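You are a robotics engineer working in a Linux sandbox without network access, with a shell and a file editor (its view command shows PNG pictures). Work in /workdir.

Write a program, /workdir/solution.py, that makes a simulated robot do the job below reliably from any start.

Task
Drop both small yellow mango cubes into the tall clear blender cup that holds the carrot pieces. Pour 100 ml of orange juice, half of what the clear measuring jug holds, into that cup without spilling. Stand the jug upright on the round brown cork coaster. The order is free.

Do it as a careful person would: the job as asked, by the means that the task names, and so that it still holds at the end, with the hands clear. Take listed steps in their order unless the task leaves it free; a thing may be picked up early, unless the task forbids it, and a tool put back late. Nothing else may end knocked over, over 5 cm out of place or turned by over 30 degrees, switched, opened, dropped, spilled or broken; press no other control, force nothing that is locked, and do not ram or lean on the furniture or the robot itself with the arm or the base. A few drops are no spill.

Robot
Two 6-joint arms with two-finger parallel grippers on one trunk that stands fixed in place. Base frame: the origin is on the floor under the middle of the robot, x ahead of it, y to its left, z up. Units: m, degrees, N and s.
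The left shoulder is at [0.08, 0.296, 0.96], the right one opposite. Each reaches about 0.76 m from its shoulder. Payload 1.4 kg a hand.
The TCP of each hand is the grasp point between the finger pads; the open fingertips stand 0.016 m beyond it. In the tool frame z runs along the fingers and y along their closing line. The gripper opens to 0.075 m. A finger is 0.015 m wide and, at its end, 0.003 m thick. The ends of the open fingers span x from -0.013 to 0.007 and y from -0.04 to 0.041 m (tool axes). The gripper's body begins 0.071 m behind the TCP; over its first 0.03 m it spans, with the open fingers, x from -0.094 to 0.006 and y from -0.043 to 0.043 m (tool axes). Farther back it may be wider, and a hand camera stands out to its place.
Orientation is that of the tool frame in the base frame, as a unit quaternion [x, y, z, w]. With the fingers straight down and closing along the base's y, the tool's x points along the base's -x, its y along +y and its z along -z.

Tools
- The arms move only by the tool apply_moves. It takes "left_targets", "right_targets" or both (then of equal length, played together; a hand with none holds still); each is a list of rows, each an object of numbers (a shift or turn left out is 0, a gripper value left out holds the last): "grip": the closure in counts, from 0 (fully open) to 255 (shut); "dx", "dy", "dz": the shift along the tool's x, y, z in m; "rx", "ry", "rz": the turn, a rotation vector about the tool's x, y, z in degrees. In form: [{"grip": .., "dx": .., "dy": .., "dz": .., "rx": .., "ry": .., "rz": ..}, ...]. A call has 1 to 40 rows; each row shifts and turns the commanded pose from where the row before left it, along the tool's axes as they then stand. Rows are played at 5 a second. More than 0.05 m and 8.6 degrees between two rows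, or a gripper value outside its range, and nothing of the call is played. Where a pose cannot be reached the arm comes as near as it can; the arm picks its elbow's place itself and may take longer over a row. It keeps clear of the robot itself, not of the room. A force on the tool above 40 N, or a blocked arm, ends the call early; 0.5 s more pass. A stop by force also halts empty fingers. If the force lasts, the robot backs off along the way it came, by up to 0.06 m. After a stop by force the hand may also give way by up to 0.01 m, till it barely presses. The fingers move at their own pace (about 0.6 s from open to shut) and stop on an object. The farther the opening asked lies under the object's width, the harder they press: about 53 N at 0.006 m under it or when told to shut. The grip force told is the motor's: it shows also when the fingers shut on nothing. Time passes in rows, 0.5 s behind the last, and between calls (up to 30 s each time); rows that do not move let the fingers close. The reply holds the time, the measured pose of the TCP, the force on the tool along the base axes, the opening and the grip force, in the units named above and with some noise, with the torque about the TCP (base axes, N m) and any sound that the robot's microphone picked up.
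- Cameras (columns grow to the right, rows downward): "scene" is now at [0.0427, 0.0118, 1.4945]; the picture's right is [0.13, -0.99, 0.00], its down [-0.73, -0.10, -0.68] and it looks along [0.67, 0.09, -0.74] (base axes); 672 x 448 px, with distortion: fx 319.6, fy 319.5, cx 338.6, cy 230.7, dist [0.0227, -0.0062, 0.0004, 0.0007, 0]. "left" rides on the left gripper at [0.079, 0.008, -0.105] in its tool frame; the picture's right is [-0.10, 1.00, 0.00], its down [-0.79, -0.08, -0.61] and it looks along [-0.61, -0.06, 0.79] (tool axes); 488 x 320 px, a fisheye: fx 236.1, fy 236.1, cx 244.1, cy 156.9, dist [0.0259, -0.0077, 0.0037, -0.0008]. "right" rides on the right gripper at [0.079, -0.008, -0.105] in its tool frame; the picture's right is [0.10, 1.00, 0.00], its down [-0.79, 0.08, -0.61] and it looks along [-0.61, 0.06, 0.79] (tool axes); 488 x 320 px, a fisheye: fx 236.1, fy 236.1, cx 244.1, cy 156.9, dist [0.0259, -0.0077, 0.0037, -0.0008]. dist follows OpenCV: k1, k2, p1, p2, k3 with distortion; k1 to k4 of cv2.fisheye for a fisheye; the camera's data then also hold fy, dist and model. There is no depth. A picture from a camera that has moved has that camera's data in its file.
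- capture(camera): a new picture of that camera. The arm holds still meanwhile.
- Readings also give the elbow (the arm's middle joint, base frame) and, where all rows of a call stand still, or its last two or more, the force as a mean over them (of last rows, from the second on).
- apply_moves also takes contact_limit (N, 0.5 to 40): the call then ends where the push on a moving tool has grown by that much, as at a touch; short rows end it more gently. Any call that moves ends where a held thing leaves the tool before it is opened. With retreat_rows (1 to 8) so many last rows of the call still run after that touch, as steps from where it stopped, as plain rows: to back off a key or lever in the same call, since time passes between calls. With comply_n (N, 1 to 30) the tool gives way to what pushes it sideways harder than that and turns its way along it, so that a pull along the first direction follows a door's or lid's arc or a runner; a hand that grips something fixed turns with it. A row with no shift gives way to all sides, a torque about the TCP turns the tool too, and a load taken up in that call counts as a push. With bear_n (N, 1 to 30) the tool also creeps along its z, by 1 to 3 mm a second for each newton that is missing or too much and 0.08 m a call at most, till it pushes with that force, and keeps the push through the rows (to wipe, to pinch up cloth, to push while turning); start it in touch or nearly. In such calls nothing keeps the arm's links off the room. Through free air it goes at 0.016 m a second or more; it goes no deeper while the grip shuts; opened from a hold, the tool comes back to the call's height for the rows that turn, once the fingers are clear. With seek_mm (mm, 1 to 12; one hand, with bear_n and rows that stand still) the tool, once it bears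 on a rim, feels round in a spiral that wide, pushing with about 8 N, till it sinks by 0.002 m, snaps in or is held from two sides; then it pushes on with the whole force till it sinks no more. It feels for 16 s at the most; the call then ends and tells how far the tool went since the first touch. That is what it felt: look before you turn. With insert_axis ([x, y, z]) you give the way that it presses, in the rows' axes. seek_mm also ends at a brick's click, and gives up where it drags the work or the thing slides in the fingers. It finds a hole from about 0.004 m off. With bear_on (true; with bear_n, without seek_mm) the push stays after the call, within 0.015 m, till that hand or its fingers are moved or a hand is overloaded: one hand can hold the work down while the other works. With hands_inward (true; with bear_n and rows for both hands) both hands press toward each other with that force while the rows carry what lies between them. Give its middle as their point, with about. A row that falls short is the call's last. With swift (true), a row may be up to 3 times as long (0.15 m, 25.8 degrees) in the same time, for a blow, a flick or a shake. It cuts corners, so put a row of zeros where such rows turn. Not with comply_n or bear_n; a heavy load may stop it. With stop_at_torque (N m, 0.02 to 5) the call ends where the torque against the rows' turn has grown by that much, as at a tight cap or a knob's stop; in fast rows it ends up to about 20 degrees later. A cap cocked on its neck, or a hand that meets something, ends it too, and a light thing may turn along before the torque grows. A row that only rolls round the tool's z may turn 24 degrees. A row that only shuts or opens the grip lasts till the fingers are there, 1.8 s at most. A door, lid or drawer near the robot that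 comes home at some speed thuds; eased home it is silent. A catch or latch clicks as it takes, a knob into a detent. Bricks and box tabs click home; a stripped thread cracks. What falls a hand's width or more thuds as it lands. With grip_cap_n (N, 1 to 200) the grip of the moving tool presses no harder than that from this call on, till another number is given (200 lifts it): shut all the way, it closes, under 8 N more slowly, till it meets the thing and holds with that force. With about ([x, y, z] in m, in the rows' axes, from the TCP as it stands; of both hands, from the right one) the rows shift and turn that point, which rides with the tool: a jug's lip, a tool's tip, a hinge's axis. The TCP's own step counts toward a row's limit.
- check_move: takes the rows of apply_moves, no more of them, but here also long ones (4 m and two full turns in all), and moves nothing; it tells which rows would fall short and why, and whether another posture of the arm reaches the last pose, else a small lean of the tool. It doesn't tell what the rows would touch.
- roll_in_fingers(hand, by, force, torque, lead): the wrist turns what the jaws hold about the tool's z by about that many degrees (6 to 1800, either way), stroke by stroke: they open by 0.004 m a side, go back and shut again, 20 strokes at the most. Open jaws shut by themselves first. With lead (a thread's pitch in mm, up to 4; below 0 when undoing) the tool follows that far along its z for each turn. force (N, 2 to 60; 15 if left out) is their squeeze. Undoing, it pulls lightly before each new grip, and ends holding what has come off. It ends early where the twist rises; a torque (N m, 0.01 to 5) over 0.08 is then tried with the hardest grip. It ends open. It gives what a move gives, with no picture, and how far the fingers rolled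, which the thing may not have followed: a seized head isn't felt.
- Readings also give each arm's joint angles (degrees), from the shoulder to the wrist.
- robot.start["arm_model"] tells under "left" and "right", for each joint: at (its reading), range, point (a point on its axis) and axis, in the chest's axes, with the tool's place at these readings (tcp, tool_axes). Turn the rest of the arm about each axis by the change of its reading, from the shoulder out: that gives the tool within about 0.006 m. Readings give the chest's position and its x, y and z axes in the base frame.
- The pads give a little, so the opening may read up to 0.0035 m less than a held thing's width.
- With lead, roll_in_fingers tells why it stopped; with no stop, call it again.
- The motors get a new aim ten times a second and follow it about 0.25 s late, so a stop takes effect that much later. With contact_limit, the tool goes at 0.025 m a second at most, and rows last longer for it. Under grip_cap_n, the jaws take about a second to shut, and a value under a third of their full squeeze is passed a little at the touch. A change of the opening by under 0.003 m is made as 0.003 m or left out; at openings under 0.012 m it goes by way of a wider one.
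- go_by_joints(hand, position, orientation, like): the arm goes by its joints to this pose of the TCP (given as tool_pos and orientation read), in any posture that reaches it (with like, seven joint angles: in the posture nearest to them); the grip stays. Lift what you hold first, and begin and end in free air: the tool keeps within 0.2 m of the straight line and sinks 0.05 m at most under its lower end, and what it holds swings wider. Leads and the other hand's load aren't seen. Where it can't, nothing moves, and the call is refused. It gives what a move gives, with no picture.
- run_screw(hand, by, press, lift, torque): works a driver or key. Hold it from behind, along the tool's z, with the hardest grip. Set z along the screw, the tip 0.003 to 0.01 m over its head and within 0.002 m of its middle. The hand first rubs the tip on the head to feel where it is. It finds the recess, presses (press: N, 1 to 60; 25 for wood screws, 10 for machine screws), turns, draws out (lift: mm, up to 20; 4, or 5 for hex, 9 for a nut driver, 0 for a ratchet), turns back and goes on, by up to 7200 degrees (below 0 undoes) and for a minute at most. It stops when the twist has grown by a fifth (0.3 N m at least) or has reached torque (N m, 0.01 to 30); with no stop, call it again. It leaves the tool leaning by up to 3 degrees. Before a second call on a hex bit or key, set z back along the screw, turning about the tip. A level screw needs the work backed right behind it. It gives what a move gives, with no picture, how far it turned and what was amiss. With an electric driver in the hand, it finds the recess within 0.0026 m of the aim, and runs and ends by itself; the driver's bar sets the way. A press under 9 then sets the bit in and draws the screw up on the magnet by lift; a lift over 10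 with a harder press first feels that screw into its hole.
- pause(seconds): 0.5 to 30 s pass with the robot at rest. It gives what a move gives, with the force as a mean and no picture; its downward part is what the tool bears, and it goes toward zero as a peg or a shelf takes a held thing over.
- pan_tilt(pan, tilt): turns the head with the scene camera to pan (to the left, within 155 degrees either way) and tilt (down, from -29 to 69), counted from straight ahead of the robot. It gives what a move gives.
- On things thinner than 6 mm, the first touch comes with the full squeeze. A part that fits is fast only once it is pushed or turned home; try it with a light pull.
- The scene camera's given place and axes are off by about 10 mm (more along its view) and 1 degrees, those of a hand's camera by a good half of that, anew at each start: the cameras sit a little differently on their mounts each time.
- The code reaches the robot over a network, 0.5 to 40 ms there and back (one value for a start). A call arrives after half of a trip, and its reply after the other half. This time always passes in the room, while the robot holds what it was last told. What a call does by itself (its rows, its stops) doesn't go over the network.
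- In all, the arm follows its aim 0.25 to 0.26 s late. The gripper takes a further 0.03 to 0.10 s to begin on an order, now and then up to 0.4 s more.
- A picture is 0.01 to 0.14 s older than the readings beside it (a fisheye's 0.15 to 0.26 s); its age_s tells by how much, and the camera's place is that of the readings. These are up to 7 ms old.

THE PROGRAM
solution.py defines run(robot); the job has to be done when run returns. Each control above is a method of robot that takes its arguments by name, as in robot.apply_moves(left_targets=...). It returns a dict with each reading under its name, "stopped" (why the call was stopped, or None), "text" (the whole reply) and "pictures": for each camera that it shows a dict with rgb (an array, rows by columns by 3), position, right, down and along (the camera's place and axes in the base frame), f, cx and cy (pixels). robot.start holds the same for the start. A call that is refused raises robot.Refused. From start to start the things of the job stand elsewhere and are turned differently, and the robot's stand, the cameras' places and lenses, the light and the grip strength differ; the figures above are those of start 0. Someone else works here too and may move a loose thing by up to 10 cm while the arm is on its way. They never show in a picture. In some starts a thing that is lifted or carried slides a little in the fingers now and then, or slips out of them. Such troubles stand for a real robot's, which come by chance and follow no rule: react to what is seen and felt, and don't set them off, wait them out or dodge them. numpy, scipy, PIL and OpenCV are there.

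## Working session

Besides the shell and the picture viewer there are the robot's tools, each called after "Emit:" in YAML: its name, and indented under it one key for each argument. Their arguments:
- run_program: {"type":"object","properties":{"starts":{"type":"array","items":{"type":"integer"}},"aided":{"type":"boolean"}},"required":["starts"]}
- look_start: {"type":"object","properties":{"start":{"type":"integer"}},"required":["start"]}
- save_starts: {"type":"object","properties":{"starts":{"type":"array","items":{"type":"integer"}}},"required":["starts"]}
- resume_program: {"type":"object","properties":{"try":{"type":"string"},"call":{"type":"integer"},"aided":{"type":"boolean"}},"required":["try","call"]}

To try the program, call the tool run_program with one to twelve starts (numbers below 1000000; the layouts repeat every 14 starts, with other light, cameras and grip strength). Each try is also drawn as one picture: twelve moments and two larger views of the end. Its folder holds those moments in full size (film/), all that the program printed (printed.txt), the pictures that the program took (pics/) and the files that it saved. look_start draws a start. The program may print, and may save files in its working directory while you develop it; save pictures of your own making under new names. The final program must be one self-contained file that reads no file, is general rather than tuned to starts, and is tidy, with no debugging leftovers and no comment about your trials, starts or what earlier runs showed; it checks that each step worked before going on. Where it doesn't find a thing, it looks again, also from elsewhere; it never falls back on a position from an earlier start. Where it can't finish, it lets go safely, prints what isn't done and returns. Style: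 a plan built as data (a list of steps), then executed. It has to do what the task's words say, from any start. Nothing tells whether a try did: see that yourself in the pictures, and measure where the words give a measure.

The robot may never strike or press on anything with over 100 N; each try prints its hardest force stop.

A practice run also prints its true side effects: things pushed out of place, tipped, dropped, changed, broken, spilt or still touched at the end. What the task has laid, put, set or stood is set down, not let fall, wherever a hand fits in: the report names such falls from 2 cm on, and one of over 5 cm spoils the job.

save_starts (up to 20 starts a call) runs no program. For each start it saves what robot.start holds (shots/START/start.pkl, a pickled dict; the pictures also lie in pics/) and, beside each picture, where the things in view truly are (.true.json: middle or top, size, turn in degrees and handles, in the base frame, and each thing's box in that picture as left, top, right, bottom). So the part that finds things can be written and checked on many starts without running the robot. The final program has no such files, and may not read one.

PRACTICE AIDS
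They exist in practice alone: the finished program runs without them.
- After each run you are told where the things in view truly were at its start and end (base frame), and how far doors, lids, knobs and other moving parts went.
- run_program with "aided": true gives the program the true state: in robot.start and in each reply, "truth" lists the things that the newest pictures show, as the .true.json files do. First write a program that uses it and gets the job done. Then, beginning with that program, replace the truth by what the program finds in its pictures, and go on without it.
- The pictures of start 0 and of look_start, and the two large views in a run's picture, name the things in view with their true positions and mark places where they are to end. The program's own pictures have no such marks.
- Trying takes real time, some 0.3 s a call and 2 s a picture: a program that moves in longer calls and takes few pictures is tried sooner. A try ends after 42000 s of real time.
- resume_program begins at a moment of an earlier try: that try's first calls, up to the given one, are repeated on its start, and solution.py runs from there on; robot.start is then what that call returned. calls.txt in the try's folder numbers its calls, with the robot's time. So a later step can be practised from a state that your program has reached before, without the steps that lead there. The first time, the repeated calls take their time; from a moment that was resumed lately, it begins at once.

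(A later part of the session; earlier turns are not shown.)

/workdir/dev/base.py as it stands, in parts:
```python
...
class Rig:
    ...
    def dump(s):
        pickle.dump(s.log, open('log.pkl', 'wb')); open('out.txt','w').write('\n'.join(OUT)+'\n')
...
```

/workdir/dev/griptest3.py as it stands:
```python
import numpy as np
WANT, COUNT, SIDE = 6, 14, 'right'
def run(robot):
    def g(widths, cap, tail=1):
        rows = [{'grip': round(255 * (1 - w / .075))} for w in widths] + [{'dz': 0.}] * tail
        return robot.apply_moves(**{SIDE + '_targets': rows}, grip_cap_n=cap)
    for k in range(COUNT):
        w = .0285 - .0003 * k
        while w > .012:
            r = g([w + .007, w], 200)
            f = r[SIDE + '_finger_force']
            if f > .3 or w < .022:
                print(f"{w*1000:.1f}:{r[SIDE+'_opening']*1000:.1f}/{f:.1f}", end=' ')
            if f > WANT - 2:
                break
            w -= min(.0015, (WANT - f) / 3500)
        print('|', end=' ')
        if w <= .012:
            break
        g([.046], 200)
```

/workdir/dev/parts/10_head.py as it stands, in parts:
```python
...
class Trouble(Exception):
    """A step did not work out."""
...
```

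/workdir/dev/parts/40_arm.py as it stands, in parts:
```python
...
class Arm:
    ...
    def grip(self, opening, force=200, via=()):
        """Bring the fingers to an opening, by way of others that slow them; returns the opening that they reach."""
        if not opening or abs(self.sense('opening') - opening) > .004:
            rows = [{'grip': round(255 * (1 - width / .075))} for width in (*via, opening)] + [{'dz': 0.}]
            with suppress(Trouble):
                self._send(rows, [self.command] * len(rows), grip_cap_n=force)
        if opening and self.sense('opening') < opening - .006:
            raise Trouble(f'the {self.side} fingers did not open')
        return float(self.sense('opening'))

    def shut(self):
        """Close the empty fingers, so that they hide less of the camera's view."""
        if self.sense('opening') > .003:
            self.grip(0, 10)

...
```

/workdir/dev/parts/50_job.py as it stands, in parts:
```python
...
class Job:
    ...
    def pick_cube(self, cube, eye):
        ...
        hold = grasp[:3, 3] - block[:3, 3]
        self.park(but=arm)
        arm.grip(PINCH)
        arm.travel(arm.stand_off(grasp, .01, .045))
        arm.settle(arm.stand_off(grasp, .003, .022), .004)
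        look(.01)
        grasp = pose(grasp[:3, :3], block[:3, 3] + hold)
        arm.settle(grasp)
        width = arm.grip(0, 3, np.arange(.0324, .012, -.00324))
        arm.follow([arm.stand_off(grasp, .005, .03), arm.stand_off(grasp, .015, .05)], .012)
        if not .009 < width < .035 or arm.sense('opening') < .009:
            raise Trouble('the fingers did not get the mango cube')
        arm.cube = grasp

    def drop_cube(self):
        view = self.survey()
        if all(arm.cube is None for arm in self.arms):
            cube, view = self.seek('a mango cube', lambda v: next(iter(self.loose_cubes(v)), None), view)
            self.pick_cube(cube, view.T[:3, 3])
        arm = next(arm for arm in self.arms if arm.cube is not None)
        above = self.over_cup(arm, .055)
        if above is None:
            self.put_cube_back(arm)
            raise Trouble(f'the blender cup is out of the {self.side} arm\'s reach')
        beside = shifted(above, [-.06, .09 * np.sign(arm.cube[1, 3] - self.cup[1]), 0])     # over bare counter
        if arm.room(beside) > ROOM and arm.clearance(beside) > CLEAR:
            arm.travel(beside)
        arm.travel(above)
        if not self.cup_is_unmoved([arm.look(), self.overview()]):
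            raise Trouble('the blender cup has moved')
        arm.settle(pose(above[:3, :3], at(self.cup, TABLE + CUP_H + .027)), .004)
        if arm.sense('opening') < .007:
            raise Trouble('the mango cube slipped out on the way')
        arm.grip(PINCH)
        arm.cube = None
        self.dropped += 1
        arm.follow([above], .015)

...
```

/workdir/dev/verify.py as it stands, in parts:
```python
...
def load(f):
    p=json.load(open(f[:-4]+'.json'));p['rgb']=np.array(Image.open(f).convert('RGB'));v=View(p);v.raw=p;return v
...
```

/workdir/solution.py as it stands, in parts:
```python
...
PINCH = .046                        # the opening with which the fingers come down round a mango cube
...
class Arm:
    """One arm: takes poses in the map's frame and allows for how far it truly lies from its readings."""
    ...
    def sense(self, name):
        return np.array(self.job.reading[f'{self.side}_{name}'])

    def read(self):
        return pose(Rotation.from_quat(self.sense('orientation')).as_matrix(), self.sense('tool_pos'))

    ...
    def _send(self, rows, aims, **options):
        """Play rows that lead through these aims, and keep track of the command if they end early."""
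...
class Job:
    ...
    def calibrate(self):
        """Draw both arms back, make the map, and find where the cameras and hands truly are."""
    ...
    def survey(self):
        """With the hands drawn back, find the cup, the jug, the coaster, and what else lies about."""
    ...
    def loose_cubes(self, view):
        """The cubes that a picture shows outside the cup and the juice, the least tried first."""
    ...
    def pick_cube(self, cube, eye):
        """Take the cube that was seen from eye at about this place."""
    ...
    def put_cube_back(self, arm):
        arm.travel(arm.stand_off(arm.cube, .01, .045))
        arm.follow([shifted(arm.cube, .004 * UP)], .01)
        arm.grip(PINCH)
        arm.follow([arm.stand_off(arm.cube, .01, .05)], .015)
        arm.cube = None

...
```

Emit:
resume_program:
  try: "030_start40"
  call: 56

```text
start 40: the program ran to its end; ended at 150 s after 44 calls; force stops 0; side effects: mango cube broken; mango cube is still touched; picture: runs/040_start40/film.png
truly, at the start (base frame, m): mango piece middle [0.644, -0.175, 0.933], turned 59.0 degrees; blender cup middle [0.58, 0.049, 0.995], turned -90.0 degrees; mango piece middle [0.717, -0.244, 0.932], turned 142.0 degrees; measuring jug middle [0.618, 0.231, 0.972], turned 108.0 degrees; coaster middle [0.428, 0.021, 0.903], turned 15.0 degrees; top island utensil unit drawer middle [0.602, 0.38, 0.78], slid to 0.0 (shut 0.0, open 0.475); carrot piece middle [0.571, 0.054, 0.938], turned -39.0 degrees; carrot piece middle [0.572, 0.049, 0.915], turned 5.0 degrees; carrot piece middle [0.573, 0.043, 0.961], turned -5.0 degrees; carrot piece middle [0.594, 0.053, 0.914], turned 5.0 degrees; carrot piece middle [0.598, 0.06, 0.964], turned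 22.0 degrees; right island crockery cupboard door middle [0.404, -0.319, 0.511], turned to 0.0 degrees (shut 0.0, open 108.0); carrot piece middle [0.573, 0.036, 0.985], turned 64.0 degrees; carrot piece middle [0.592, 0.034, 0.941], turned 12.0 degrees; second island utensil unit drawer middle [0.602, 0.38, 0.636], slid to 0.0 (shut 0.0, open 0.475)
truly, at the end (base frame, m): mango piece middle [0.577, 0.077, 0.973], turned 61.0 degrees; blender cup middle [0.58, 0.049, 0.995], turned -90.0 degrees; mango piece middle [0.723, -0.246, 0.932], turned 150.0 degrees; measuring jug middle [0.618, 0.231, 0.972], turned 108.0 degrees; coaster middle [0.428, 0.021, 0.903], turned 15.0 degrees; foot end of the peeled banana middle [0.788, -0.158, 0.942], turned 104.0 degrees; banana peel middle [0.782, -0.116, 0.936], turned -90.0 degrees; lower middle banana chunk middle [0.824, -0.15, 0.94], turned 104.0 degrees; chopping board middle [0.83, -0.163, 0.911], turned -90.0 degrees; upper middle banana chunk middle [0.861, -0.141, 0.938], turned 104.0 degrees; banana tip middle [0.899, -0.128, 0.936], turned 104.0 degrees; vegetable peeler middle [0.857, -0.44, 0.943], turned -150.0 degrees; glass dish middle [0.906, -0.392, 0.934], turned -85.0 degrees; carrot peeling middle [0.935, -0.378, 0.908], turned -134.0 degrees; carrot peeling middle [0.922, -0.396, 0.927], turned -74.0 degrees; carrot piece middle [0.573, 0.036, 0.985], turned 64.0 degrees
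truly, parts that move: top island utensil unit drawer slides from 0 (shut) to 475 (open) mm: 0 at the start, 0 to 0 on the way, 0 at the end; right island crockery cupboard door turns from 0 (shut) to 108 (open) degrees: 0 at the start, 0 to 0 on the way, 0 at the end; second island utensil unit drawer slides from 0 (shut) to 475 (open) mm: 0 at the start, 0 to 0 on the way, 0 at the end
22.5:22.1/0.7 21.0:20.5/8.0 | 22.2:22.4/1.1 20.8:21.1/3.6 20.1:19.7/11.3 | 21.9:21.9/1.5 20.6:20.3/8.6 | 21.6:21.6/2.4 20.6:21.3/3.1 19.7:19.7/0.1 18.2:18.6/0.1 16.7:16.7/1.2 15.4:14.9/8.9 | 21.3:20.8/0.1 19.8:20.0/0.1 18.3:18.1/0.1 16.8:17.0/0.1 15.3:15.7/3.9 14.7:14.9/0.0 13.2:13.0/0.3 |
```

```bash
cd /workdir && sed 's/^WANT, COUNT, SIDE = 6, 14/WANT, COUNT, SIDE = 10, 2/' dev/griptest3.py > solution.py
```

```text
(no output)
```

Emit:
resume_program:
  try: "030_start40"
  call: 56

```text
start 40: the program ran to its end; ended at 118 s after 18 calls; force stops 0; side effects: board is still touched; picture: runs/041_start40/film.png
truly, at the start (base frame, m): mango piece middle [0.644, -0.175, 0.933], turned 59.0 degrees; blender cup middle [0.58, 0.049, 0.995], turned -90.0 degrees; mango piece middle [0.717, -0.244, 0.932], turned 142.0 degrees; measuring jug middle [0.618, 0.231, 0.972], turned 108.0 degrees; coaster middle [0.428, 0.021, 0.903], turned 15.0 degrees; top island utensil unit drawer middle [0.602, 0.38, 0.78], slid to 0.0 (shut 0.0, open 0.475); carrot piece middle [0.571, 0.054, 0.938], turned -39.0 degrees; carrot piece middle [0.572, 0.049, 0.915], turned 5.0 degrees; carrot piece middle [0.573, 0.043, 0.961], turned -5.0 degrees; carrot piece middle [0.594, 0.053, 0.914], turned 5.0 degrees; carrot piece middle [0.598, 0.06, 0.964], turned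 22.0 degrees; right island crockery cupboard door middle [0.404, -0.319, 0.511], turned to 0.0 degrees (shut 0.0, open 108.0); carrot piece middle [0.573, 0.036, 0.985], turned 64.0 degrees; carrot piece middle [0.592, 0.034, 0.941], turned 12.0 degrees; second island utensil unit drawer middle [0.602, 0.38, 0.636], slid to 0.0 (shut 0.0, open 0.475)
truly, at the end (base frame, m): mango piece middle [0.577, 0.077, 0.973], turned 61.0 degrees; blender cup middle [0.58, 0.049, 0.995], turned -90.0 degrees; mango piece middle [0.714, -0.244, 0.932], turned 145.0 degrees; measuring jug middle [0.618, 0.231, 0.972], turned 108.0 degrees; coaster middle [0.428, 0.021, 0.903], turned 15.0 degrees; banana peel middle [0.782, -0.116, 0.936], turned -90.0 degrees; foot end of the peeled banana middle [0.788, -0.158, 0.942], turned 104.0 degrees; chopping board middle [0.83, -0.163, 0.911], turned -90.0 degrees; lower middle banana chunk middle [0.824, -0.15, 0.94], turned 104.0 degrees; upper middle banana chunk middle [0.861, -0.141, 0.938], turned 104.0 degrees; banana tip middle [0.899, -0.128, 0.936], turned 104.0 degrees; vegetable peeler middle [0.857, -0.44, 0.943], turned -150.0 degrees; glass dish middle [0.906, -0.392, 0.934], turned -85.0 degrees; carrot peeling middle [0.935, -0.378, 0.908], turned -134.0 degrees; carrot peeling middle [0.922, -0.396, 0.927], turned -74.0 degrees; carrot piece middle [0.573, 0.036, 0.985], turned 64.0 degrees
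truly, parts that move: top island utensil unit drawer slides from 0 (shut) to 475 (open) mm: 0 at the start, 0 to 0 on the way, 0 at the end; right island crockery cupboard door turns from 0 (shut) to 108 (open) degrees: 0 at the start, 0 to 0 on the way, 0 at the end; second island utensil unit drawer slides from 0 (shut) to 475 (open) mm: 0 at the start, 0 to 0 on the way, 0 at the end
22.5:22.1/0.8 21.0:20.0/7.4 20.3:20.8/4.4 18.8:20.0/8.1 | 22.2:22.4/1.1 20.7:21.1/5.1 19.3:20.5/7.9 18.7:20.3/10.9 |
```

```bash
cd /workdir && cp dev/old/solution_final_a.py solution.py
```

```text
(no output)
```

```bash
cd /workdir/dev && cat > gripstats.py <<'EOF'


# ---- practice only: compare ways of gripping a cube
PICKS, ROUNDS = 6, 2
def _g(arm, widths, cap):
    rows = [{'grip': round(255 * (1 - w / .075))} for w in widths] + [{'dz': 0.}]
    with suppress(Trouble):
        arm._send(rows, [arm.command] * len(rows), grip_cap_n=cap)
    return float(arm.sense('opening')), float(arm.sense('finger_force'))

def _probe(arm, cap, back, step, rng, stop=1.5):
    _g(arm, [.032], 3)
    w, last = .0245 + step * rng.random(), (0, 0)
    while w > .012:
        o, f = _g(arm, [w + back, w] if back else [w], cap)
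        if f > stop:
            break
        last = o, f
        w -= step
    return o, f, w, last

METHODS = {
    'A': lambda arm, rng: _g(arm, list(np.arange(.0324, .012, -.00324)) + [0], 3) + (0, (0, 0)),
    'B': lambda arm, rng: _probe(arm, 3, 0, .00324, rng),
    'C': lambda arm, rng: _probe(arm, 3, .005, .0015, rng),
    'D': lambda arm, rng: _probe(arm, 200, .0043, .001, rng),
}

def run(robot):
    import json
    job, rng, log = Job(robot), np.random.default_rng(), []
    job.calibrate()
    plain = Arm.grip
    def grip(arm, opening, force=200, via=()):
        if not len(via):
            return plain(arm, opening, force, via)
        for i, m in enumerate(np.concatenate([rng.permutation(list(METHODS)) for _ in range(ROUNDS)])):
            if i:
                plain(arm, PINCH)
            t = job.reading['clock']
            o, f, w, last = METHODS[m](arm, rng)
            log.append(dict(pick=pick, m=str(m), o=o, f=f, w=w, last=last, t=job.reading['clock'] - t))
            if o < .0125:
                break
        return o
    Arm.grip = grip
    for pick in range(PICKS):
        try:
            view = job.survey()
            job.tried = []
            cubes = sorted(job.loose_cubes(view), key=lambda p: p[0])
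            job.pick_cube(cubes[pick % len(cubes)], view.T[:3, 3])
            arm = next(arm for arm in job.arms if arm.cube is not None)
            log[-1]['lifted'] = float(arm.sense('opening')), float(arm.sense('finger_force'))
            job.put_cube_back(arm)
        except Exception as e:
            log.append(dict(pick=pick, err=repr(e)))
            for arm in job.arms:
                arm.cube = None
        json.dump(log, open('grips.json', 'w'))
EOF
cat > gs.py <<'EOF'
import json, glob, sys, numpy as np
by = {}
for p in sorted(sum((glob.glob(f'/workdir/runs/{g}/**/grips.json', recursive=True) for g in sys.argv[1].split(',')), [])):
    log = json.load(open(p))
    if len(sys.argv) > 2:
        print(p.split('/')[3])
        for k in sorted({e['pick'] for e in log}):
            print(' ', k, ' '.join(e['err'] if 'err' in e else f"{e['m']}{e['o']*1000:.1f}/{e['f']:.1f}" + (f" ^{e['lifted'][0]*1000:.1f}/{e['lifted'][1]:.1f}" if 'lifted' in e else '') for e in log if e['pick'] == k))
    for e in log:
        if 'm' in e and e['o'] > .0125:
            by.setdefault(e['m'], []).append(e['f'])
for m in sorted(by):
    f = np.sort(by[m]); print(m, len(f), 'pct 5/25/50/75/90', np.percentile(f, [5, 25, 50, 75, 90]).round(1), 'top', f[-7:])
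EOF
cat parts/*.py gripstats.py > ../solution.py && python -c "import ast;ast.parse(open('../solution.py').read())"
```

```text
(no output)
```

Emit:
run_program:
  starts: [40,43,46]

```text
start 40: the program ran to its end; ended at 553 s after 373 calls; force stops 0; side effects: mango cube broken; mango cube broken; picture: runs/042_start40/film.png
truly, at the start (base frame, m): mango piece middle [0.644, -0.175, 0.933], turned 59.0 degrees; blender cup middle [0.58, 0.049, 0.995], turned -90.0 degrees; mango piece middle [0.717, -0.244, 0.932], turned 142.0 degrees; measuring jug middle [0.618, 0.231, 0.972], turned 108.0 degrees; coaster middle [0.428, 0.021, 0.903], turned 15.0 degrees; top island utensil unit drawer middle [0.602, 0.38, 0.78], slid to 0.0 (shut 0.0, open 0.475); carrot piece middle [0.571, 0.054, 0.938], turned -39.0 degrees; carrot piece middle [0.572, 0.049, 0.915], turned 5.0 degrees; carrot piece middle [0.573, 0.043, 0.961], turned -5.0 degrees; carrot piece middle [0.594, 0.053, 0.914], turned 5.0 degrees; carrot piece middle [0.598, 0.06, 0.964], turned 22.0 degrees; right island crockery cupboard door middle [0.404, -0.319, 0.511], turned to 0.0 degrees (shut 0.0, open 108.0); carrot piece middle [0.573, 0.036, 0.985], turned 64.0 degrees; carrot piece middle [0.592, 0.034, 0.941], turned 12.0 degrees; second island utensil unit drawer middle [0.602, 0.38, 0.636], slid to 0.0 (shut 0.0, open 0.475)
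truly, at the end (base frame, m): mango piece middle [0.642, -0.18, 0.933], turned 58.0 degrees; blender cup middle [0.58, 0.049, 0.995], turned -90.0 degrees; mango piece middle [0.716, -0.24, 0.932], turned -180.0 degrees; measuring jug middle [0.618, 0.231, 0.972], turned 108.0 degrees; coaster middle [0.428, 0.021, 0.903], turned 15.0 degrees; foot end of the peeled banana middle [0.787, -0.156, 0.942], turned 103.0 degrees; banana peel middle [0.782, -0.116, 0.936], turned -90.0 degrees; lower middle banana chunk middle [0.824, -0.149, 0.94], turned 103.0 degrees; chopping board middle [0.83, -0.163, 0.911], turned -90.0 degrees; upper middle banana chunk middle [0.861, -0.14, 0.938], turned 103.0 degrees; banana tip middle [0.9, -0.129, 0.936], turned 103.0 degrees; vegetable peeler middle [0.857, -0.44, 0.943], turned -150.0 degrees; glass dish middle [0.906, -0.392, 0.934], turned -85.0 degrees; carrot piece middle [0.573, 0.036, 0.985], turned 64.0 degrees; carrot piece middle [0.573, 0.043, 0.961], turned -5.0 degrees; carrot piece middle [0.598, 0.06, 0.964], turned 22.0 degrees
truly, parts that move: top island utensil unit drawer slides from 0 (shut) to 475 (open) mm: 0 at the start, 0 to 0 on the way, 0 at the end; right island crockery cupboard door turns from 0 (shut) to 108 (open) degrees: 0 at the start, 0 to 0 on the way, 0 at the end; second island utensil unit drawer slides from 0 (shut) to 475 (open) mm: 0 at the start, 0 to 0 on the way, 0 at the end

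start 43: the program ran to its end; ended at 508 s after 362 calls; force stops 0; side effects: mango cube broken; mango cube broken; picture: runs/042_start43/film.png
truly, at the start (base frame, m): mango piece middle [0.606, -0.175, 0.933], turned 140.0 degrees; blender cup middle [0.53, -0.051, 0.995], turned -90.0 degrees; mango piece middle [0.655, -0.339, 0.932], turned 11.0 degrees; measuring jug middle [0.523, 0.139, 0.972], turned -130.0 degrees; coaster middle [0.412, -0.193, 0.903], turned 45.0 degrees; top island utensil unit drawer middle [0.552, 0.28, 0.78], slid to 0.0 (shut 0.0, open 0.475); carrot piece middle [0.521, -0.046, 0.938], turned -39.0 degrees; carrot piece middle [0.548, -0.04, 0.964], turned 22.0 degrees; carrot piece middle [0.523, -0.057, 0.961], turned -5.0 degrees; carrot piece middle [0.523, -0.064, 0.985], turned 64.0 degrees; carrot piece middle [0.522, -0.051, 0.915], turned 5.0 degrees; mango middle [0.729, 0.302, 0.926], turned -21.0 degrees; carrot piece middle [0.544, -0.047, 0.914], turned 5.0 degrees; carrot piece middle [0.542, -0.066, 0.941], turned 12.0 degrees
truly, at the end (base frame, m): mango piece middle [0.628, -0.16, 0.933], turned 129.0 degrees; blender cup middle [0.53, -0.051, 0.995], turned -90.0 degrees; mango piece middle [0.661, -0.346, 0.932], turned 13.0 degrees; measuring jug middle [0.523, 0.139, 0.972], turned -130.0 degrees; coaster middle [0.412, -0.193, 0.903], turned 45.0 degrees; foot end of the peeled banana middle [0.737, -0.257, 0.942], turned 103.0 degrees; banana peel middle [0.732, -0.216, 0.936], turned -90.0 degrees; lower middle banana chunk middle [0.774, -0.249, 0.94], turned 103.0 degrees; chopping board middle [0.78, -0.263, 0.911], turned -90.0 degrees; upper middle banana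 chunk middle [0.811, -0.24, 0.938], turned 103.0 degrees; banana tip middle [0.85, -0.229, 0.936], turned 103.0 degrees; vegetable peeler middle [0.807, -0.54, 0.943], turned -150.0 degrees; glass dish middle [0.856, -0.492, 0.934], turned -85.0 degrees; carrot peeling middle [0.872, -0.496, 0.927], turned -74.0 degrees; carrot piece middle [0.523, -0.064, 0.985], turned 64.0 degrees; carrot piece middle [0.523, -0.057, 0.961], turned -5.0 degrees
truly, parts that move: top island utensil unit drawer slides from 0 (shut) to 475 (open) mm: 0 at the start, 0 to 0 on the way, 0 at the end

start 46: the program ran to its end; ended at 608 s after 404 calls; force stops 0; side effects: mango cube broken; picture: runs/042_start46/film.png
truly, at the start (base frame, m): mango piece middle [0.615, -0.049, 0.933], turned -33.0 degrees; blender cup middle [0.53, 0.099, 0.995], turned -90.0 degrees; mango piece middle [0.685, -0.208, 0.932], turned -95.0 degrees; measuring jug middle [0.587, 0.267, 0.972], turned 89.0 degrees; coaster middle [0.453, -0.196, 0.903], turned -85.0 degrees; carrot piece middle [0.521, 0.104, 0.938], turned -39.0 degrees; carrot piece middle [0.523, 0.086, 0.985], turned 64.0 degrees; carrot piece middle [0.523, 0.093, 0.961], turned -5.0 degrees; carrot piece middle [0.548, 0.11, 0.964], turned 22.0 degrees; carrot piece middle [0.522, 0.099, 0.915], turned 5.0 degrees; carrot piece middle [0.544, 0.103, 0.914], turned 5.0 degrees; carrot piece middle [0.542, 0.084, 0.941], turned 12.0 degrees; top island utensil unit drawer middle [0.552, 0.43, 0.78], slid to 0.0 (shut 0.0, open 0.475)
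truly, at the end (base frame, m): mango piece middle [0.617, -0.051, 0.933], turned -33.0 degrees; blender cup middle [0.53, 0.099, 0.995], turned -90.0 degrees; mango piece middle [0.676, -0.205, 0.932], turned -86.0 degrees; measuring jug middle [0.587, 0.267, 0.972], turned 89.0 degrees; coaster middle [0.453, -0.196, 0.903], turned -85.0 degrees; foot end of the peeled banana middle [0.737, -0.105, 0.942], turned 103.0 degrees; banana peel middle [0.732, -0.066, 0.936], turned -91.0 degrees; lower middle banana chunk middle [0.774, -0.098, 0.94], turned 103.0 degrees; chopping board middle [0.78, -0.113, 0.911], turned -90.0 degrees; upper middle banana chunk middle [0.811, -0.09, 0.938], turned 103.0 degrees; banana tip middle [0.85, -0.079, 0.936], turned 103.0 degrees; vegetable peeler middle [0.807, -0.39, 0.943], turned -150.0 degrees; glass dish middle [0.856, -0.342, 0.934], turned -85.0 degrees; carrot piece middle [0.523, 0.086, 0.985], turned 64.0 degrees; carrot middle [0.823, 0.085, 0.912], turned -160.0 degrees; carrot piece middle [0.523, 0.093, 0.961], turned -5.0 degrees
truly, parts that move: top island utensil unit drawer slides from 0 (shut) to 475 (open) mm: 0 at the start, 0 to 0 on the way, 0 at the end
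```

```bash
cd /workdir && cp dev/old/solution_final_a.py solution.py && python dev/gs.py '042_*' v
```

```text
042_start40
  0 B16.7/4.8 C17.3/2.0 D17.3/2.3 A16.5/6.5 D15.9/10.0 C17.3/2.0 B17.0/3.7 A16.7/4.9 ^16.7/5.3
  1 D21.9/2.4 B19.4/12.7 C19.2/2.6 A19.7/7.8 C20.5/3.5 B21.1/2.3 A18.9/5.0 D16.7/2.0 ^16.5/0.0
  2 B17.3/10.4 C17.3/6.4 D18.6/1.7 A18.1/2.9 C17.8/4.6 A18.4/2.8 D17.3/8.8 B17.5/7.3 ^17.5/7.4
  3 D12.4/5.9 ^12.4/6.5
  4 D18.9/2.3 A16.5/6.8 B16.5/6.4 C17.8/1.6 A16.5/5.1 B16.5/5.2 C17.5/1.9 D14.3/1.7 ^14.3/1.5
  5 B14.3/1.1 C13.8/1.6 A12.4/5.4 ^12.4/4.9
042_start43
  0 C14.9/4.7 D17.0/3.0 B13.9/0.0 A0.6/0.1 Trouble('the fingers did not get the mango cube')
  1 D19.8/1.6 C19.2/4.2 A18.9/5.1 B18.9/5.3 C19.2/4.3 D19.8/1.9 B19.2/2.9 A18.9/4.2 ^18.9/4.0
  2 D20.5/1.7 B18.6/6.1 C18.3/4.8 A17.7/7.1 C18.3/4.8 D14.9/7.5 B15.5/3.0 A15.2/4.2 ^15.2/4.3
  3 D22.0/2.5 C20.1/6.4 A20.5/4.8 B20.1/6.9 C20.5/3.9 B17.4/2.1 A16.4/5.7 D16.1/7.3 ^16.1/7.6
  4 A13.3/5.5 B13.3/0.6 D13.0/2.0 C12.4/5.1 ^12.4/4.8
  5 B17.7/2.8 C17.0/2.4 D16.1/3.1 A15.8/4.5 B15.5/6.4 D16.4/3.0 A16.1/3.6 C16.4/2.5 ^16.4/2.0
042_start46
  0 B21.2/2.1 A21.2/3.4 C22.0/2.6 D20.5/2.8 C20.2/3.3 B19.8/4.5 A19.4/6.7 D20.5/1.7 ^20.5/1.9
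  1 D15.5/8.0 B16.9/1.7 A15.8/5.8 C16.6/3.1 C16.9/2.4 A15.8/6.0 B16.2/5.3 D15.5/7.9 ^15.5/7.5
  2 B18.7/5.0 D20.5/1.6 A18.7/5.8 C19.4/4.2 D20.5/1.8 B18.7/5.5 C19.4/3.2 A19.1/4.7 ^19.1/4.0
  3 A16.9/6.1 B17.6/2.8 D16.6/8.7 C17.6/3.4 A16.9/5.9 C17.6/3.0 B14.0/2.7 D14.0/3.1 ^14.0/3.4
  4 A19.8/2.8 D19.1/3.0 B19.1/4.5 C19.1/4.4 A18.7/4.3 B19.1/2.9 D20.2/3.6 C18.7/3.7 ^18.7/3.2
  5 C15.8/1.9 B15.8/2.7 D14.4/8.1 A14.4/5.9 B14.8/4.7 C14.8/4.0 D14.4/4.9 A14.8/2.9 ^14.8/2.9
A 29 pct 5/25/50/75/90 [2.8 4.2 5.1 5.9 6.7] top [6.  6.1 6.5 6.7 6.8 7.1 7.8]
B 31 pct 5/25/50/75/90 [0.8 2.7 4.5 5.4 6.9] top [ 6.1  6.4  6.4  6.9  7.3 10.4 12.7]
C 30 pct 5/25/50/75/90 [1.7 2.4 3.4 4.3 4.8] top [4.4 4.6 4.7 4.8 4.8 6.4 6.4]
D 30 pct 5/25/50/75/90 [1.6 1.9 2.9 6.7 8.2] top [ 7.5  7.9  8.   8.1  8.7  8.8 10. ]
```

```bash
cd /workdir/dev && cp -r parts old/parts_final_a && python - <<'EOF'
def sub(path, a, b):
    s = open(path).read(); assert s.count(a) == 1, (path, a, s.count(a)); open(path, 'w').write(s.replace(a, b))
sub('parts/40_arm.py', '''        """Bring the fingers to an opening, by way of others that slow them; returns the opening that they reach."""
        if not opening or abs(self.sense('opening') - opening) > .004:
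''', '''        """Bring the fingers to an opening, by way of others if given; returns the opening that they reach."""
        if via or not opening or abs(self.sense('opening') - opening) > .004:
''')
sub('parts/40_arm.py', '''    def shut(self):
''', '''    def pinch(self):
        """Close on something soft in short, ever tighter strokes, as a long one may overrun the force cap."""
        for opening in np.arange(.0285, .0125, -.0015):
            self.grip(opening, 3, [opening + .005])
            if self.sense('finger_force') > 1.5:
                break

    def pinches(self):
        return self.sense('finger_force') > .4

    def shut(self):
''')
sub('parts/50_job.py', '''        width = arm.grip(0, 3, np.arange(.0324, .012, -.00324))
''', '''        arm.pinch()
''')
sub('parts/50_job.py', '''        if not .009 < width < .035 or arm.sense('opening') < .009:
''', '''        if not arm.pinches():
''')
sub('parts/50_job.py', '''        if arm.sense('opening') < .007:
            raise Trouble('the mango cube slipped out on the way')''', '''        if not arm.pinches():
            raise Trouble('the mango cube slipped out on the way')''')
EOF
grep -n "opening'\|\.cube\b\|\.grip(" parts/50_job.py; grep -n "def regroup" -A62 parts/50_job.py
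```

```text
96:            arm.mount = find_mount(views, arm.told_mount, float(arm.sense('opening')))
273:        arm.grip(PINCH)
279:        arm.grip(PINCH)
289:        arm.cube = grasp
293:        if all(arm.cube is None for arm in self.arms):
296:        arm = next(arm for arm in self.arms if arm.cube is not None)
301:        beside = shifted(above, [-.06, .09 * np.sign(arm.cube[1, 3] - self.cup[1]), 0])     # over bare counter
310:        arm.grip(PINCH)
311:        arm.cube = None
316:        arm.travel(arm.stand_off(arm.cube, .01, .045))
317:        arm.follow([shifted(arm.cube, .004 * UP)], .01)
318:        arm.grip(PINCH)
319:        arm.follow([arm.stand_off(arm.cube, .01, .05)], .015)
320:        arm.cube = None
323:        if self.dropped < 2 or any(arm.cube is not None for arm in self.arms):
460:        if score < .35 or arm.sense('opening') < .002:
475:        arm.grip(.036)
486:        if not .002 < arm.grip(0, 25) < .012:
506:        arm.grip(.036)
635:            if arm.cube is not None and arm.sense('opening') < .007:
636:                arm.cube, self.slipped = None, True
638:            if arm.sense('opening') < .002:
640:            if arm.jug is None and arm.cube is None and arm.clearance(arm.where()) < CLEAR:
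642:                    arm.grip(max(arm.sense('opening'), .036))
660:            if arm.cube is not None:
632:    def regroup(self):
633-        """Stand a held jug on the nearest free part of the counter, and get both hands clear."""
634-        for arm in self.arms:
635-            if arm.cube is not None and arm.sense('opening') < .007:
636-                arm.cube, self.slipped = None, True
637-                self.dropped += int(norm(arm.where()[:2, 3] - self.cup) < CUP_R)
638-            if arm.sense('opening') < .002:
639-                arm.jug, arm.load = None, 0.
640-            if arm.jug is None and arm.cube is None and arm.clearance(arm.where()) < CLEAR:
641-                with suppress(Trouble):
642-                    arm.grip(max(arm.sense('opening'), .036))
643-                    arm.follow([arm.stand_off(arm.goal, 0, .05)], .012)
644-        arm = self.holder()
645-        if arm:
646-            self.right_jug(arm)
647-            with suppress(Trouble):
648-                self.park()
649-            stands = self.spare_stands()
650-            ease = self.ease(arm, inv(arm.jug), stands)
651-            stand = stands[(np.minimum(ease, .6) - norm(stands[:, :2, 3] - self.juice[:2], axis=1)).argmax()]
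652-            arm.carry(shifted(stand, HOVER))
653-            self.stand_jug(arm, stand)
654-        self.way = None
655-        self.park()
656-
657-    def let_go(self):
658-        self.regroup()
659-        for arm in self.arms:
660-            if arm.cube is not None:
661-                self.put_cube_back(arm)
662-        self.park()
663-
664-
```

```bash
cd /workdir/dev && python - <<'EOF'
def sub(path, a, b):
    s = open(path).read(); assert s.count(a) == 1, (path, a, s.count(a)); open(path, 'w').write(s.replace(a, b))
sub('parts/40_arm.py', '''        return self.sense('finger_force') > .4
''', '''        """Whether something soft is between the fingers; they close up first if they feel nothing."""
        return (self.sense('opening') if self.sense('finger_force') > .4 else self.grip(0, 3)) > .008
''')
sub('parts/40_arm.py', "self.sense('finger_force') > 1.5", "self.sense('finger_force') > 2.2")
sub('parts/50_job.py', "if arm.cube is not None and arm.sense('opening') < .007:", "if arm.cube is not None and not arm.pinches():")
EOF
cat > gripstats2.py <<'EOF'


# ---- practice only: many pinches of the cubes
PICKS, ROUNDS = 8, 5
def run(robot):
    import json
    job, log = Job(robot), []
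    job.calibrate()
    plain = Arm.pinch
    def pinch(arm):
        for i in range(ROUNDS):
            if i:
                arm.grip(PINCH)
            t = job.reading['clock']
            plain(arm)
            log.append(dict(pick=pick, m='C', o=float(arm.sense('opening')), f=float(arm.sense('finger_force')), t=job.reading['clock'] - t))
            if log[-1]['f'] < 1:
                break
    Arm.pinch = pinch
    for pick in range(PICKS):
        try:
            view = job.survey()
            job.tried = []
            cubes = sorted(job.loose_cubes(view), key=lambda p: p[0])
            job.pick_cube(cubes[pick % len(cubes)], view.T[:3, 3])
            arm = next(arm for arm in job.arms if arm.cube is not None)
            log[-1]['lifted'] = float(arm.sense('opening')), float(arm.sense('finger_force'))
            job.put_cube_back(arm)
        except Exception as e:
            log.append(dict(pick=pick, err=repr(e)))
            for arm in job.arms:
                arm.cube = None
        json.dump(log, open('grips.json', 'w'))
EOF
cat parts/*.py gripstats2.py > ../solution.py && python -c "import ast;ast.parse(open('../solution.py').read())"
```

```text
(no output)
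```

Emit:
run_program:
  starts: [40,43,46,48]

```text
start 40: the program ran to its end; ended at 737 s after 483 calls; force stops 0; side effects: none; picture: runs/043_start40/film.png
truly, at the start (base frame, m): mango piece middle [0.644, -0.175, 0.933], turned 59.0 degrees; blender cup middle [0.58, 0.049, 0.995], turned -90.0 degrees; mango piece middle [0.717, -0.244, 0.932], turned 142.0 degrees; measuring jug middle [0.618, 0.231, 0.972], turned 108.0 degrees; coaster middle [0.428, 0.021, 0.903], turned 15.0 degrees; top island utensil unit drawer middle [0.602, 0.38, 0.78], slid to 0.0 (shut 0.0, open 0.475); carrot piece middle [0.571, 0.054, 0.938], turned -39.0 degrees; carrot piece middle [0.572, 0.049, 0.915], turned 5.0 degrees; carrot piece middle [0.573, 0.043, 0.961], turned -5.0 degrees; carrot piece middle [0.594, 0.053, 0.914], turned 5.0 degrees; carrot piece middle [0.598, 0.06, 0.964], turned 22.0 degrees; right island crockery cupboard door middle [0.404, -0.319, 0.511], turned to 0.0 degrees (shut 0.0, open 108.0); carrot piece middle [0.573, 0.036, 0.985], turned 64.0 degrees; carrot piece middle [0.592, 0.034, 0.941], turned 12.0 degrees; second island utensil unit drawer middle [0.602, 0.38, 0.636], slid to 0.0 (shut 0.0, open 0.475)
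truly, at the end (base frame, m): mango piece middle [0.64, -0.184, 0.933], turned 60.0 degrees; blender cup middle [0.58, 0.049, 0.995], turned -90.0 degrees; mango piece middle [0.708, -0.234, 0.932], turned 158.0 degrees; measuring jug middle [0.618, 0.231, 0.972], turned 108.0 degrees; coaster middle [0.428, 0.021, 0.903], turned 15.0 degrees; banana peel middle [0.781, -0.116, 0.936], turned -91.0 degrees; foot end of the peeled banana middle [0.787, -0.155, 0.942], turned 102.0 degrees; lower middle banana chunk middle [0.824, -0.148, 0.94], turned 102.0 degrees; chopping board middle [0.83, -0.163, 0.911], turned -90.0 degrees; upper middle banana chunk middle [0.861, -0.14, 0.938], turned 102.0 degrees; banana tip middle [0.9, -0.129, 0.936], turned 102.0 degrees; vegetable peeler middle [0.857, -0.44, 0.943], turned -150.0 degrees; glass dish middle [0.906, -0.392, 0.934], turned -85.0 degrees; carrot piece middle [0.573, 0.036, 0.985], turned 64.0 degrees; carrot peeling middle [0.922, -0.396, 0.927], turned -74.0 degrees; carrot piece middle [0.573, 0.043, 0.961], turned -5.0 degrees
truly, parts that move: top island utensil unit drawer slides from 0 (shut) to 475 (open) mm: 0 at the start, 0 to 0 on the way, 0 at the end; right island crockery cupboard door turns from 0 (shut) to 108 (open) degrees: 0 at the start, 0 to 0 on the way, 0 at the end; second island utensil unit drawer slides from 0 (shut) to 475 (open) mm: 0 at the start, 0 to 0 on the way, 0 at the end

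start 43: the program ran to its end; ended at 725 s after 492 calls; force stops 0; side effects: mango cube broken; picture: runs/043_start43/film.png
truly, at the start (base frame, m): mango piece middle [0.606, -0.175, 0.933], turned 140.0 degrees; blender cup middle [0.53, -0.051, 0.995], turned -90.0 degrees; mango piece middle [0.655, -0.339, 0.932], turned 11.0 degrees; measuring jug middle [0.523, 0.139, 0.972], turned -130.0 degrees; coaster middle [0.412, -0.193, 0.903], turned 45.0 degrees; top island utensil unit drawer middle [0.552, 0.28, 0.78], slid to 0.0 (shut 0.0, open 0.475); carrot piece middle [0.521, -0.046, 0.938], turned -39.0 degrees; carrot piece middle [0.548, -0.04, 0.964], turned 22.0 degrees; carrot piece middle [0.523, -0.057, 0.961], turned -5.0 degrees; carrot piece middle [0.523, -0.064, 0.985], turned 64.0 degrees; carrot piece middle [0.522, -0.051, 0.915], turned 5.0 degrees; mango middle [0.729, 0.302, 0.926], turned -21.0 degrees; carrot piece middle [0.544, -0.047, 0.914], turned 5.0 degrees; carrot piece middle [0.542, -0.066, 0.941], turned 12.0 degrees
truly, at the end (base frame, m): mango piece middle [0.611, -0.184, 0.933], turned 139.0 degrees; blender cup middle [0.53, -0.051, 0.995], turned -90.0 degrees; mango piece middle [0.658, -0.352, 0.932], turned 19.0 degrees; measuring jug middle [0.523, 0.139, 0.972], turned -130.0 degrees; coaster middle [0.412, -0.193, 0.903], turned 45.0 degrees; foot end of the peeled banana middle [0.737, -0.256, 0.942], turned 103.0 degrees; banana peel middle [0.732, -0.216, 0.936], turned -90.0 degrees; lower middle banana chunk middle [0.774, -0.249, 0.94], turned 103.0 degrees; chopping board middle [0.78, -0.263, 0.911], turned -90.0 degrees; upper middle banana chunk middle [0.811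, -0.24, 0.938], turned 103.0 degrees; banana tip middle [0.85, -0.229, 0.936], turned 103.0 degrees; vegetable peeler middle [0.807, -0.54, 0.943], turned -150.0 degrees; glass dish middle [0.856, -0.492, 0.934], turned -85.0 degrees; carrot peeling middle [0.872, -0.496, 0.927], turned -74.0 degrees; carrot piece middle [0.542, -0.066, 0.941], turned 12.0 degrees; carrot piece middle [0.523, -0.064, 0.985], turned 64.0 degrees
truly, parts that move: top island utensil unit drawer slides from 0 (shut) to 475 (open) mm: 0 at the start, 0 to 0 on the way, 0 at the end

start 46: the program ran to its end; ended at 639 s after 408 calls; force stops 0; side effects: none; picture: runs/043_start46/film.png
truly, at the start (base frame, m): mango piece middle [0.615, -0.049, 0.933], turned -33.0 degrees; blender cup middle [0.53, 0.099, 0.995], turned -90.0 degrees; mango piece middle [0.685, -0.208, 0.932], turned -95.0 degrees; measuring jug middle [0.587, 0.267, 0.972], turned 89.0 degrees; coaster middle [0.453, -0.196, 0.903], turned -85.0 degrees; carrot piece middle [0.521, 0.104, 0.938], turned -39.0 degrees; carrot piece middle [0.523, 0.086, 0.985], turned 64.0 degrees; carrot piece middle [0.523, 0.093, 0.961], turned -5.0 degrees; carrot piece middle [0.548, 0.11, 0.964], turned 22.0 degrees; carrot piece middle [0.522, 0.099, 0.915], turned 5.0 degrees; carrot piece middle [0.544, 0.103, 0.914], turned 5.0 degrees; carrot piece middle [0.542, 0.084, 0.941], turned 12.0 degrees; top island utensil unit drawer middle [0.552, 0.43, 0.78], slid to 0.0 (shut 0.0, open 0.475)
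truly, at the end (base frame, m): mango piece middle [0.614, -0.054, 0.933], turned -30.0 degrees; blender cup middle [0.53, 0.099, 0.995], turned -90.0 degrees; mango piece middle [0.682, -0.203, 0.932], turned -98.0 degrees; measuring jug middle [0.587, 0.267, 0.972], turned 89.0 degrees; coaster middle [0.453, -0.196, 0.903], turned -85.0 degrees; foot end of the peeled banana middle [0.737, -0.106, 0.942], turned 103.0 degrees; banana peel middle [0.732, -0.066, 0.936], turned -90.0 degrees; lower middle banana chunk middle [0.774, -0.099, 0.94], turned 103.0 degrees; chopping board middle [0.78, -0.113, 0.911], turned -90.0 degrees; upper middle banana chunk middle [0.811, -0.09, 0.938], turned 103.0 degrees; banana tip middle [0.85, -0.079, 0.936], turned 103.0 degrees; vegetable peeler middle [0.807, -0.39, 0.943], turned -150.0 degrees; glass dish middle [0.856, -0.342, 0.934], turned -85.0 degrees; carrot piece middle [0.523, 0.086, 0.985], turned 64.0 degrees; carrot piece middle [0.523, 0.093, 0.961], turned -5.0 degrees; carrot middle [0.823, 0.085, 0.912], turned -160.0 degrees
truly, parts that move: top island utensil unit drawer slides from 0 (shut) to 475 (open) mm: 0 at the start, 0 to 0 on the way, 0 at the end

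start 48: the program ran to its end; ended at 585 s after 378 calls; force stops 0; side effects: none; picture: runs/043_start48/film.png
truly, at the start (base frame, m): mango piece middle [0.612, -0.049, 0.933], turned 147.0 degrees; blender cup middle [0.53, 0.099, 0.995], turned -90.0 degrees; mango piece middle [0.684, -0.195, 0.932], turned 35.0 degrees; measuring jug middle [0.542, 0.299, 0.972], turned 62.0 degrees; coaster middle [0.416, 0.085, 0.903], turned -9.0 degrees; carrot piece middle [0.521, 0.104, 0.938], turned -39.0 degrees; carrot piece middle [0.523, 0.086, 0.985], turned 64.0 degrees; carrot piece middle [0.523, 0.093, 0.961], turned -5.0 degrees; carrot piece middle [0.548, 0.11, 0.964], turned 22.0 degrees; carrot piece middle [0.522, 0.099, 0.915], turned 5.0 degrees; carrot piece middle [0.544, 0.103, 0.914], turned 5.0 degrees; carrot piece middle [0.542, 0.084, 0.941], turned 12.0 degrees; top island utensil unit drawer middle [0.552, 0.43, 0.78], slid to 0.0 (shut 0.0, open 0.475)
truly, at the end (base frame, m): mango piece middle [0.611, -0.056, 0.933], turned 152.0 degrees; blender cup middle [0.53, 0.099, 0.995], turned -90.0 degrees; mango piece middle [0.696, -0.187, 0.932], turned 23.0 degrees; measuring jug middle [0.542, 0.299, 0.972], turned 62.0 degrees; coaster middle [0.416, 0.085, 0.903], turned -9.0 degrees; foot end of the peeled banana middle [0.737, -0.104, 0.942], turned 102.0 degrees; banana peel middle [0.732, -0.066, 0.936], turned -91.0 degrees; lower middle banana chunk middle [0.774, -0.098, 0.94], turned 102.0 degrees; chopping board middle [0.78, -0.113, 0.911], turned -90.0 degrees; upper middle banana chunk middle [0.811, -0.09, 0.938], turned 102.0 degrees; banana tip middle [0.85, -0.079, 0.936], turned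 102.0 degrees; vegetable peeler middle [0.807, -0.39, 0.943], turned -150.0 degrees; glass dish middle [0.856, -0.342, 0.934], turned -85.0 degrees; carrot piece middle [0.523, 0.086, 0.985], turned 64.0 degrees; carrot piece middle [0.523, 0.093, 0.961], turned -5.0 degrees; carrot middle [0.823, 0.085, 0.912], turned -160.0 degrees
truly, parts that move: top island utensil unit drawer slides from 0 (shut) to 475 (open) mm: 0 at the start, 0 to 0 on the way, 0 at the end
```

```bash
cd /workdir && cp dev/old/solution_final_a.py solution.py && python dev/gs.py '043_*' v
```

```text
043_start40
  0 C19.2/5.6 C19.2/5.1 C19.7/3.2 C19.2/6.4 C19.2/5.8 ^19.2/5.6
  1 C21.6/3.6 C20.8/6.7 C21.3/3.3 C21.3/3.1 C20.8/5.4 ^20.8/5.2
  2 C18.4/7.4 C18.9/3.8 C18.9/4.1 C18.9/3.8 C19.2/2.7 ^19.2/2.6
  3 C21.3/2.7 C20.8/5.5 C21.6/2.6 C20.5/6.3 C20.8/5.2 ^20.8/5.0
  4 C18.9/4.6 C18.9/4.2 C18.9/3.6 C17.8/5.3 C18.6/2.5 ^18.6/2.7
  5 C20.0/5.6 C18.9/4.5 C16.2/5.4 C18.6/2.4 C17.8/6.5 ^17.8/6.0
  6 C18.1/5.7 C18.1/5.5 C17.8/7.2 C18.6/3.7 C17.8/5.7 ^17.8/6.3
  7 C21.3/3.1 C21.6/2.3 C20.8/5.0 C21.3/3.0 C21.6/3.2 ^21.6/3.3
043_start43
  0 C18.9/3.9 C15.8/4.7 C15.5/4.6 C15.2/6.0 C16.4/5.1 ^16.4/5.3
  1 C21.1/5.4 C21.7/4.2 C21.1/5.0 C21.4/3.0 C21.4/3.1 ^21.4/2.9
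  2 C19.2/5.3 C18.9/3.7 C18.9/4.3 C19.2/2.5 C18.0/6.5 ^18.0/6.2
  3 C18.9/5.0 C18.9/4.8 C18.9/4.7 C18.9/5.7 C18.9/5.6 ^18.9/6.3
  4 C13.9/6.1 C17.4/3.7 C17.7/3.4 C17.4/5.0 C17.4/3.5 ^17.4/4.0
  5 C20.1/3.2 C19.8/4.9 C18.6/2.9 C14.6/4.1 C15.8/3.6 ^15.8/3.5
  6 C17.4/3.4 C14.6/2.8 C14.9/2.5 C14.9/2.8 C16.4/5.2 ^16.4/5.1
  7 C14.9/3.1 C15.5/2.7 C14.9/6.0 C15.2/3.8 C15.5/2.5 ^15.5/2.9
043_start46
  0 C20.2/3.8 C20.9/2.4 C20.5/3.9 C19.8/4.9 C22.0/2.3 Trouble('the fingers did not get the mango cube')
  1 C20.5/5.2 C20.9/3.6 C20.9/3.7 C19.8/10.2 C21.2/3.1 ^21.2/2.6
  2 C21.2/4.2 C22.0/3.0 C21.2/6.9 C22.0/3.9 C21.2/5.1 ^21.2/4.9
  3 C20.2/8.7 C21.6/3.1 C22.0/2.4 C21.6/2.3 C21.6/2.3 ^21.6/2.3
  4 C20.9/4.5 C20.5/2.9 C19.8/3.6 C19.8/3.9 C19.4/3.6 ^19.4/3.9
  5 C19.4/2.3 C19.1/3.5 C19.1/3.4 C18.7/4.5 C18.4/5.6 ^18.4/6.4
  6 C19.1/6.2 C20.9/2.4 C20.5/3.4 C20.5/3.2 C19.4/5.2 ^19.4/5.6
  7 C20.9/3.3 C20.2/4.9 C19.8/4.8 C21.2/3.8 C19.8/8.9 ^19.8/8.9
043_start48
  0 C16.8/4.0 C17.4/2.9 C17.4/2.9 C17.7/4.7 C17.1/6.4 ^17.1/6.1
  1 C22.0/2.7 C12.2/0.1 Trouble('the fingers did not get the mango cube')
  2 C22.0/4.3 C20.0/9.6 C21.5/2.7 C20.3/9.0 C22.0/2.4 ^22.0/1.7
  3 C21.5/2.7 C20.9/4.5 C20.9/3.8 C20.9/4.5 C21.5/2.5 ^21.5/2.1
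  4 C21.5/5.2 C22.0/3.5 C21.7/4.4 C22.0/4.4 C22.0/3.8 ^22.0/4.1
  5 C21.2/6.5 C22.0/3.9 C21.7/3.5 C21.7/3.7 C21.7/4.2 ^21.7/4.1
  6 C21.5/5.8 C22.0/3.4 C22.0/3.5 C22.0/3.9 C22.0/4.2 ^22.0/4.5
  7 C21.5/3.5 C22.0/3.0 C20.6/7.1 C20.9/7.3 C12.8/0.0 Trouble('the fingers did not get the mango cube')
C 156 pct 5/25/50/75/90 [2.4 3.2 3.9 5.2 6.4] top [ 7.3  7.4  8.7  8.9  9.   9.6 10.2]
```

```bash
cd /workdir/dev && python - <<'EOF'
s = open('gripstats2.py').read()
a = s.replace("    plain = Arm.pinch\n", "    plain = lambda arm: arm.grip(0, 3, list(np.arange(.0324, .012, -.00324)))\n").replace("m='C'", "m='A'").replace("if log[-1]['f'] < 1:", "if log[-1]['o'] < .009:")
open('gripstatsA.py', 'w').write(a)
e = s.replace("    plain = Arm.pinch\n", """    seq = []
    def plain(arm):
        seq.clear()
        for opening in np.arange(.0278, .0125, -.0012):
            arm.grip(opening, 2, [opening + .005])
            seq.append((opening, float(arm.sense('opening')), float(arm.sense('finger_force'))))
            if arm.sense('finger_force') > 1.5:
                break
""").replace("m='C'", "m='E', seq=list(seq)")
open('gripstatsE.py', 'w').write(e)
EOF
cat parts/*.py gripstatsA.py > ../solution.py && python -c "import ast;ast.parse(open('../solution.py').read())"
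```

```text
(no output)
```

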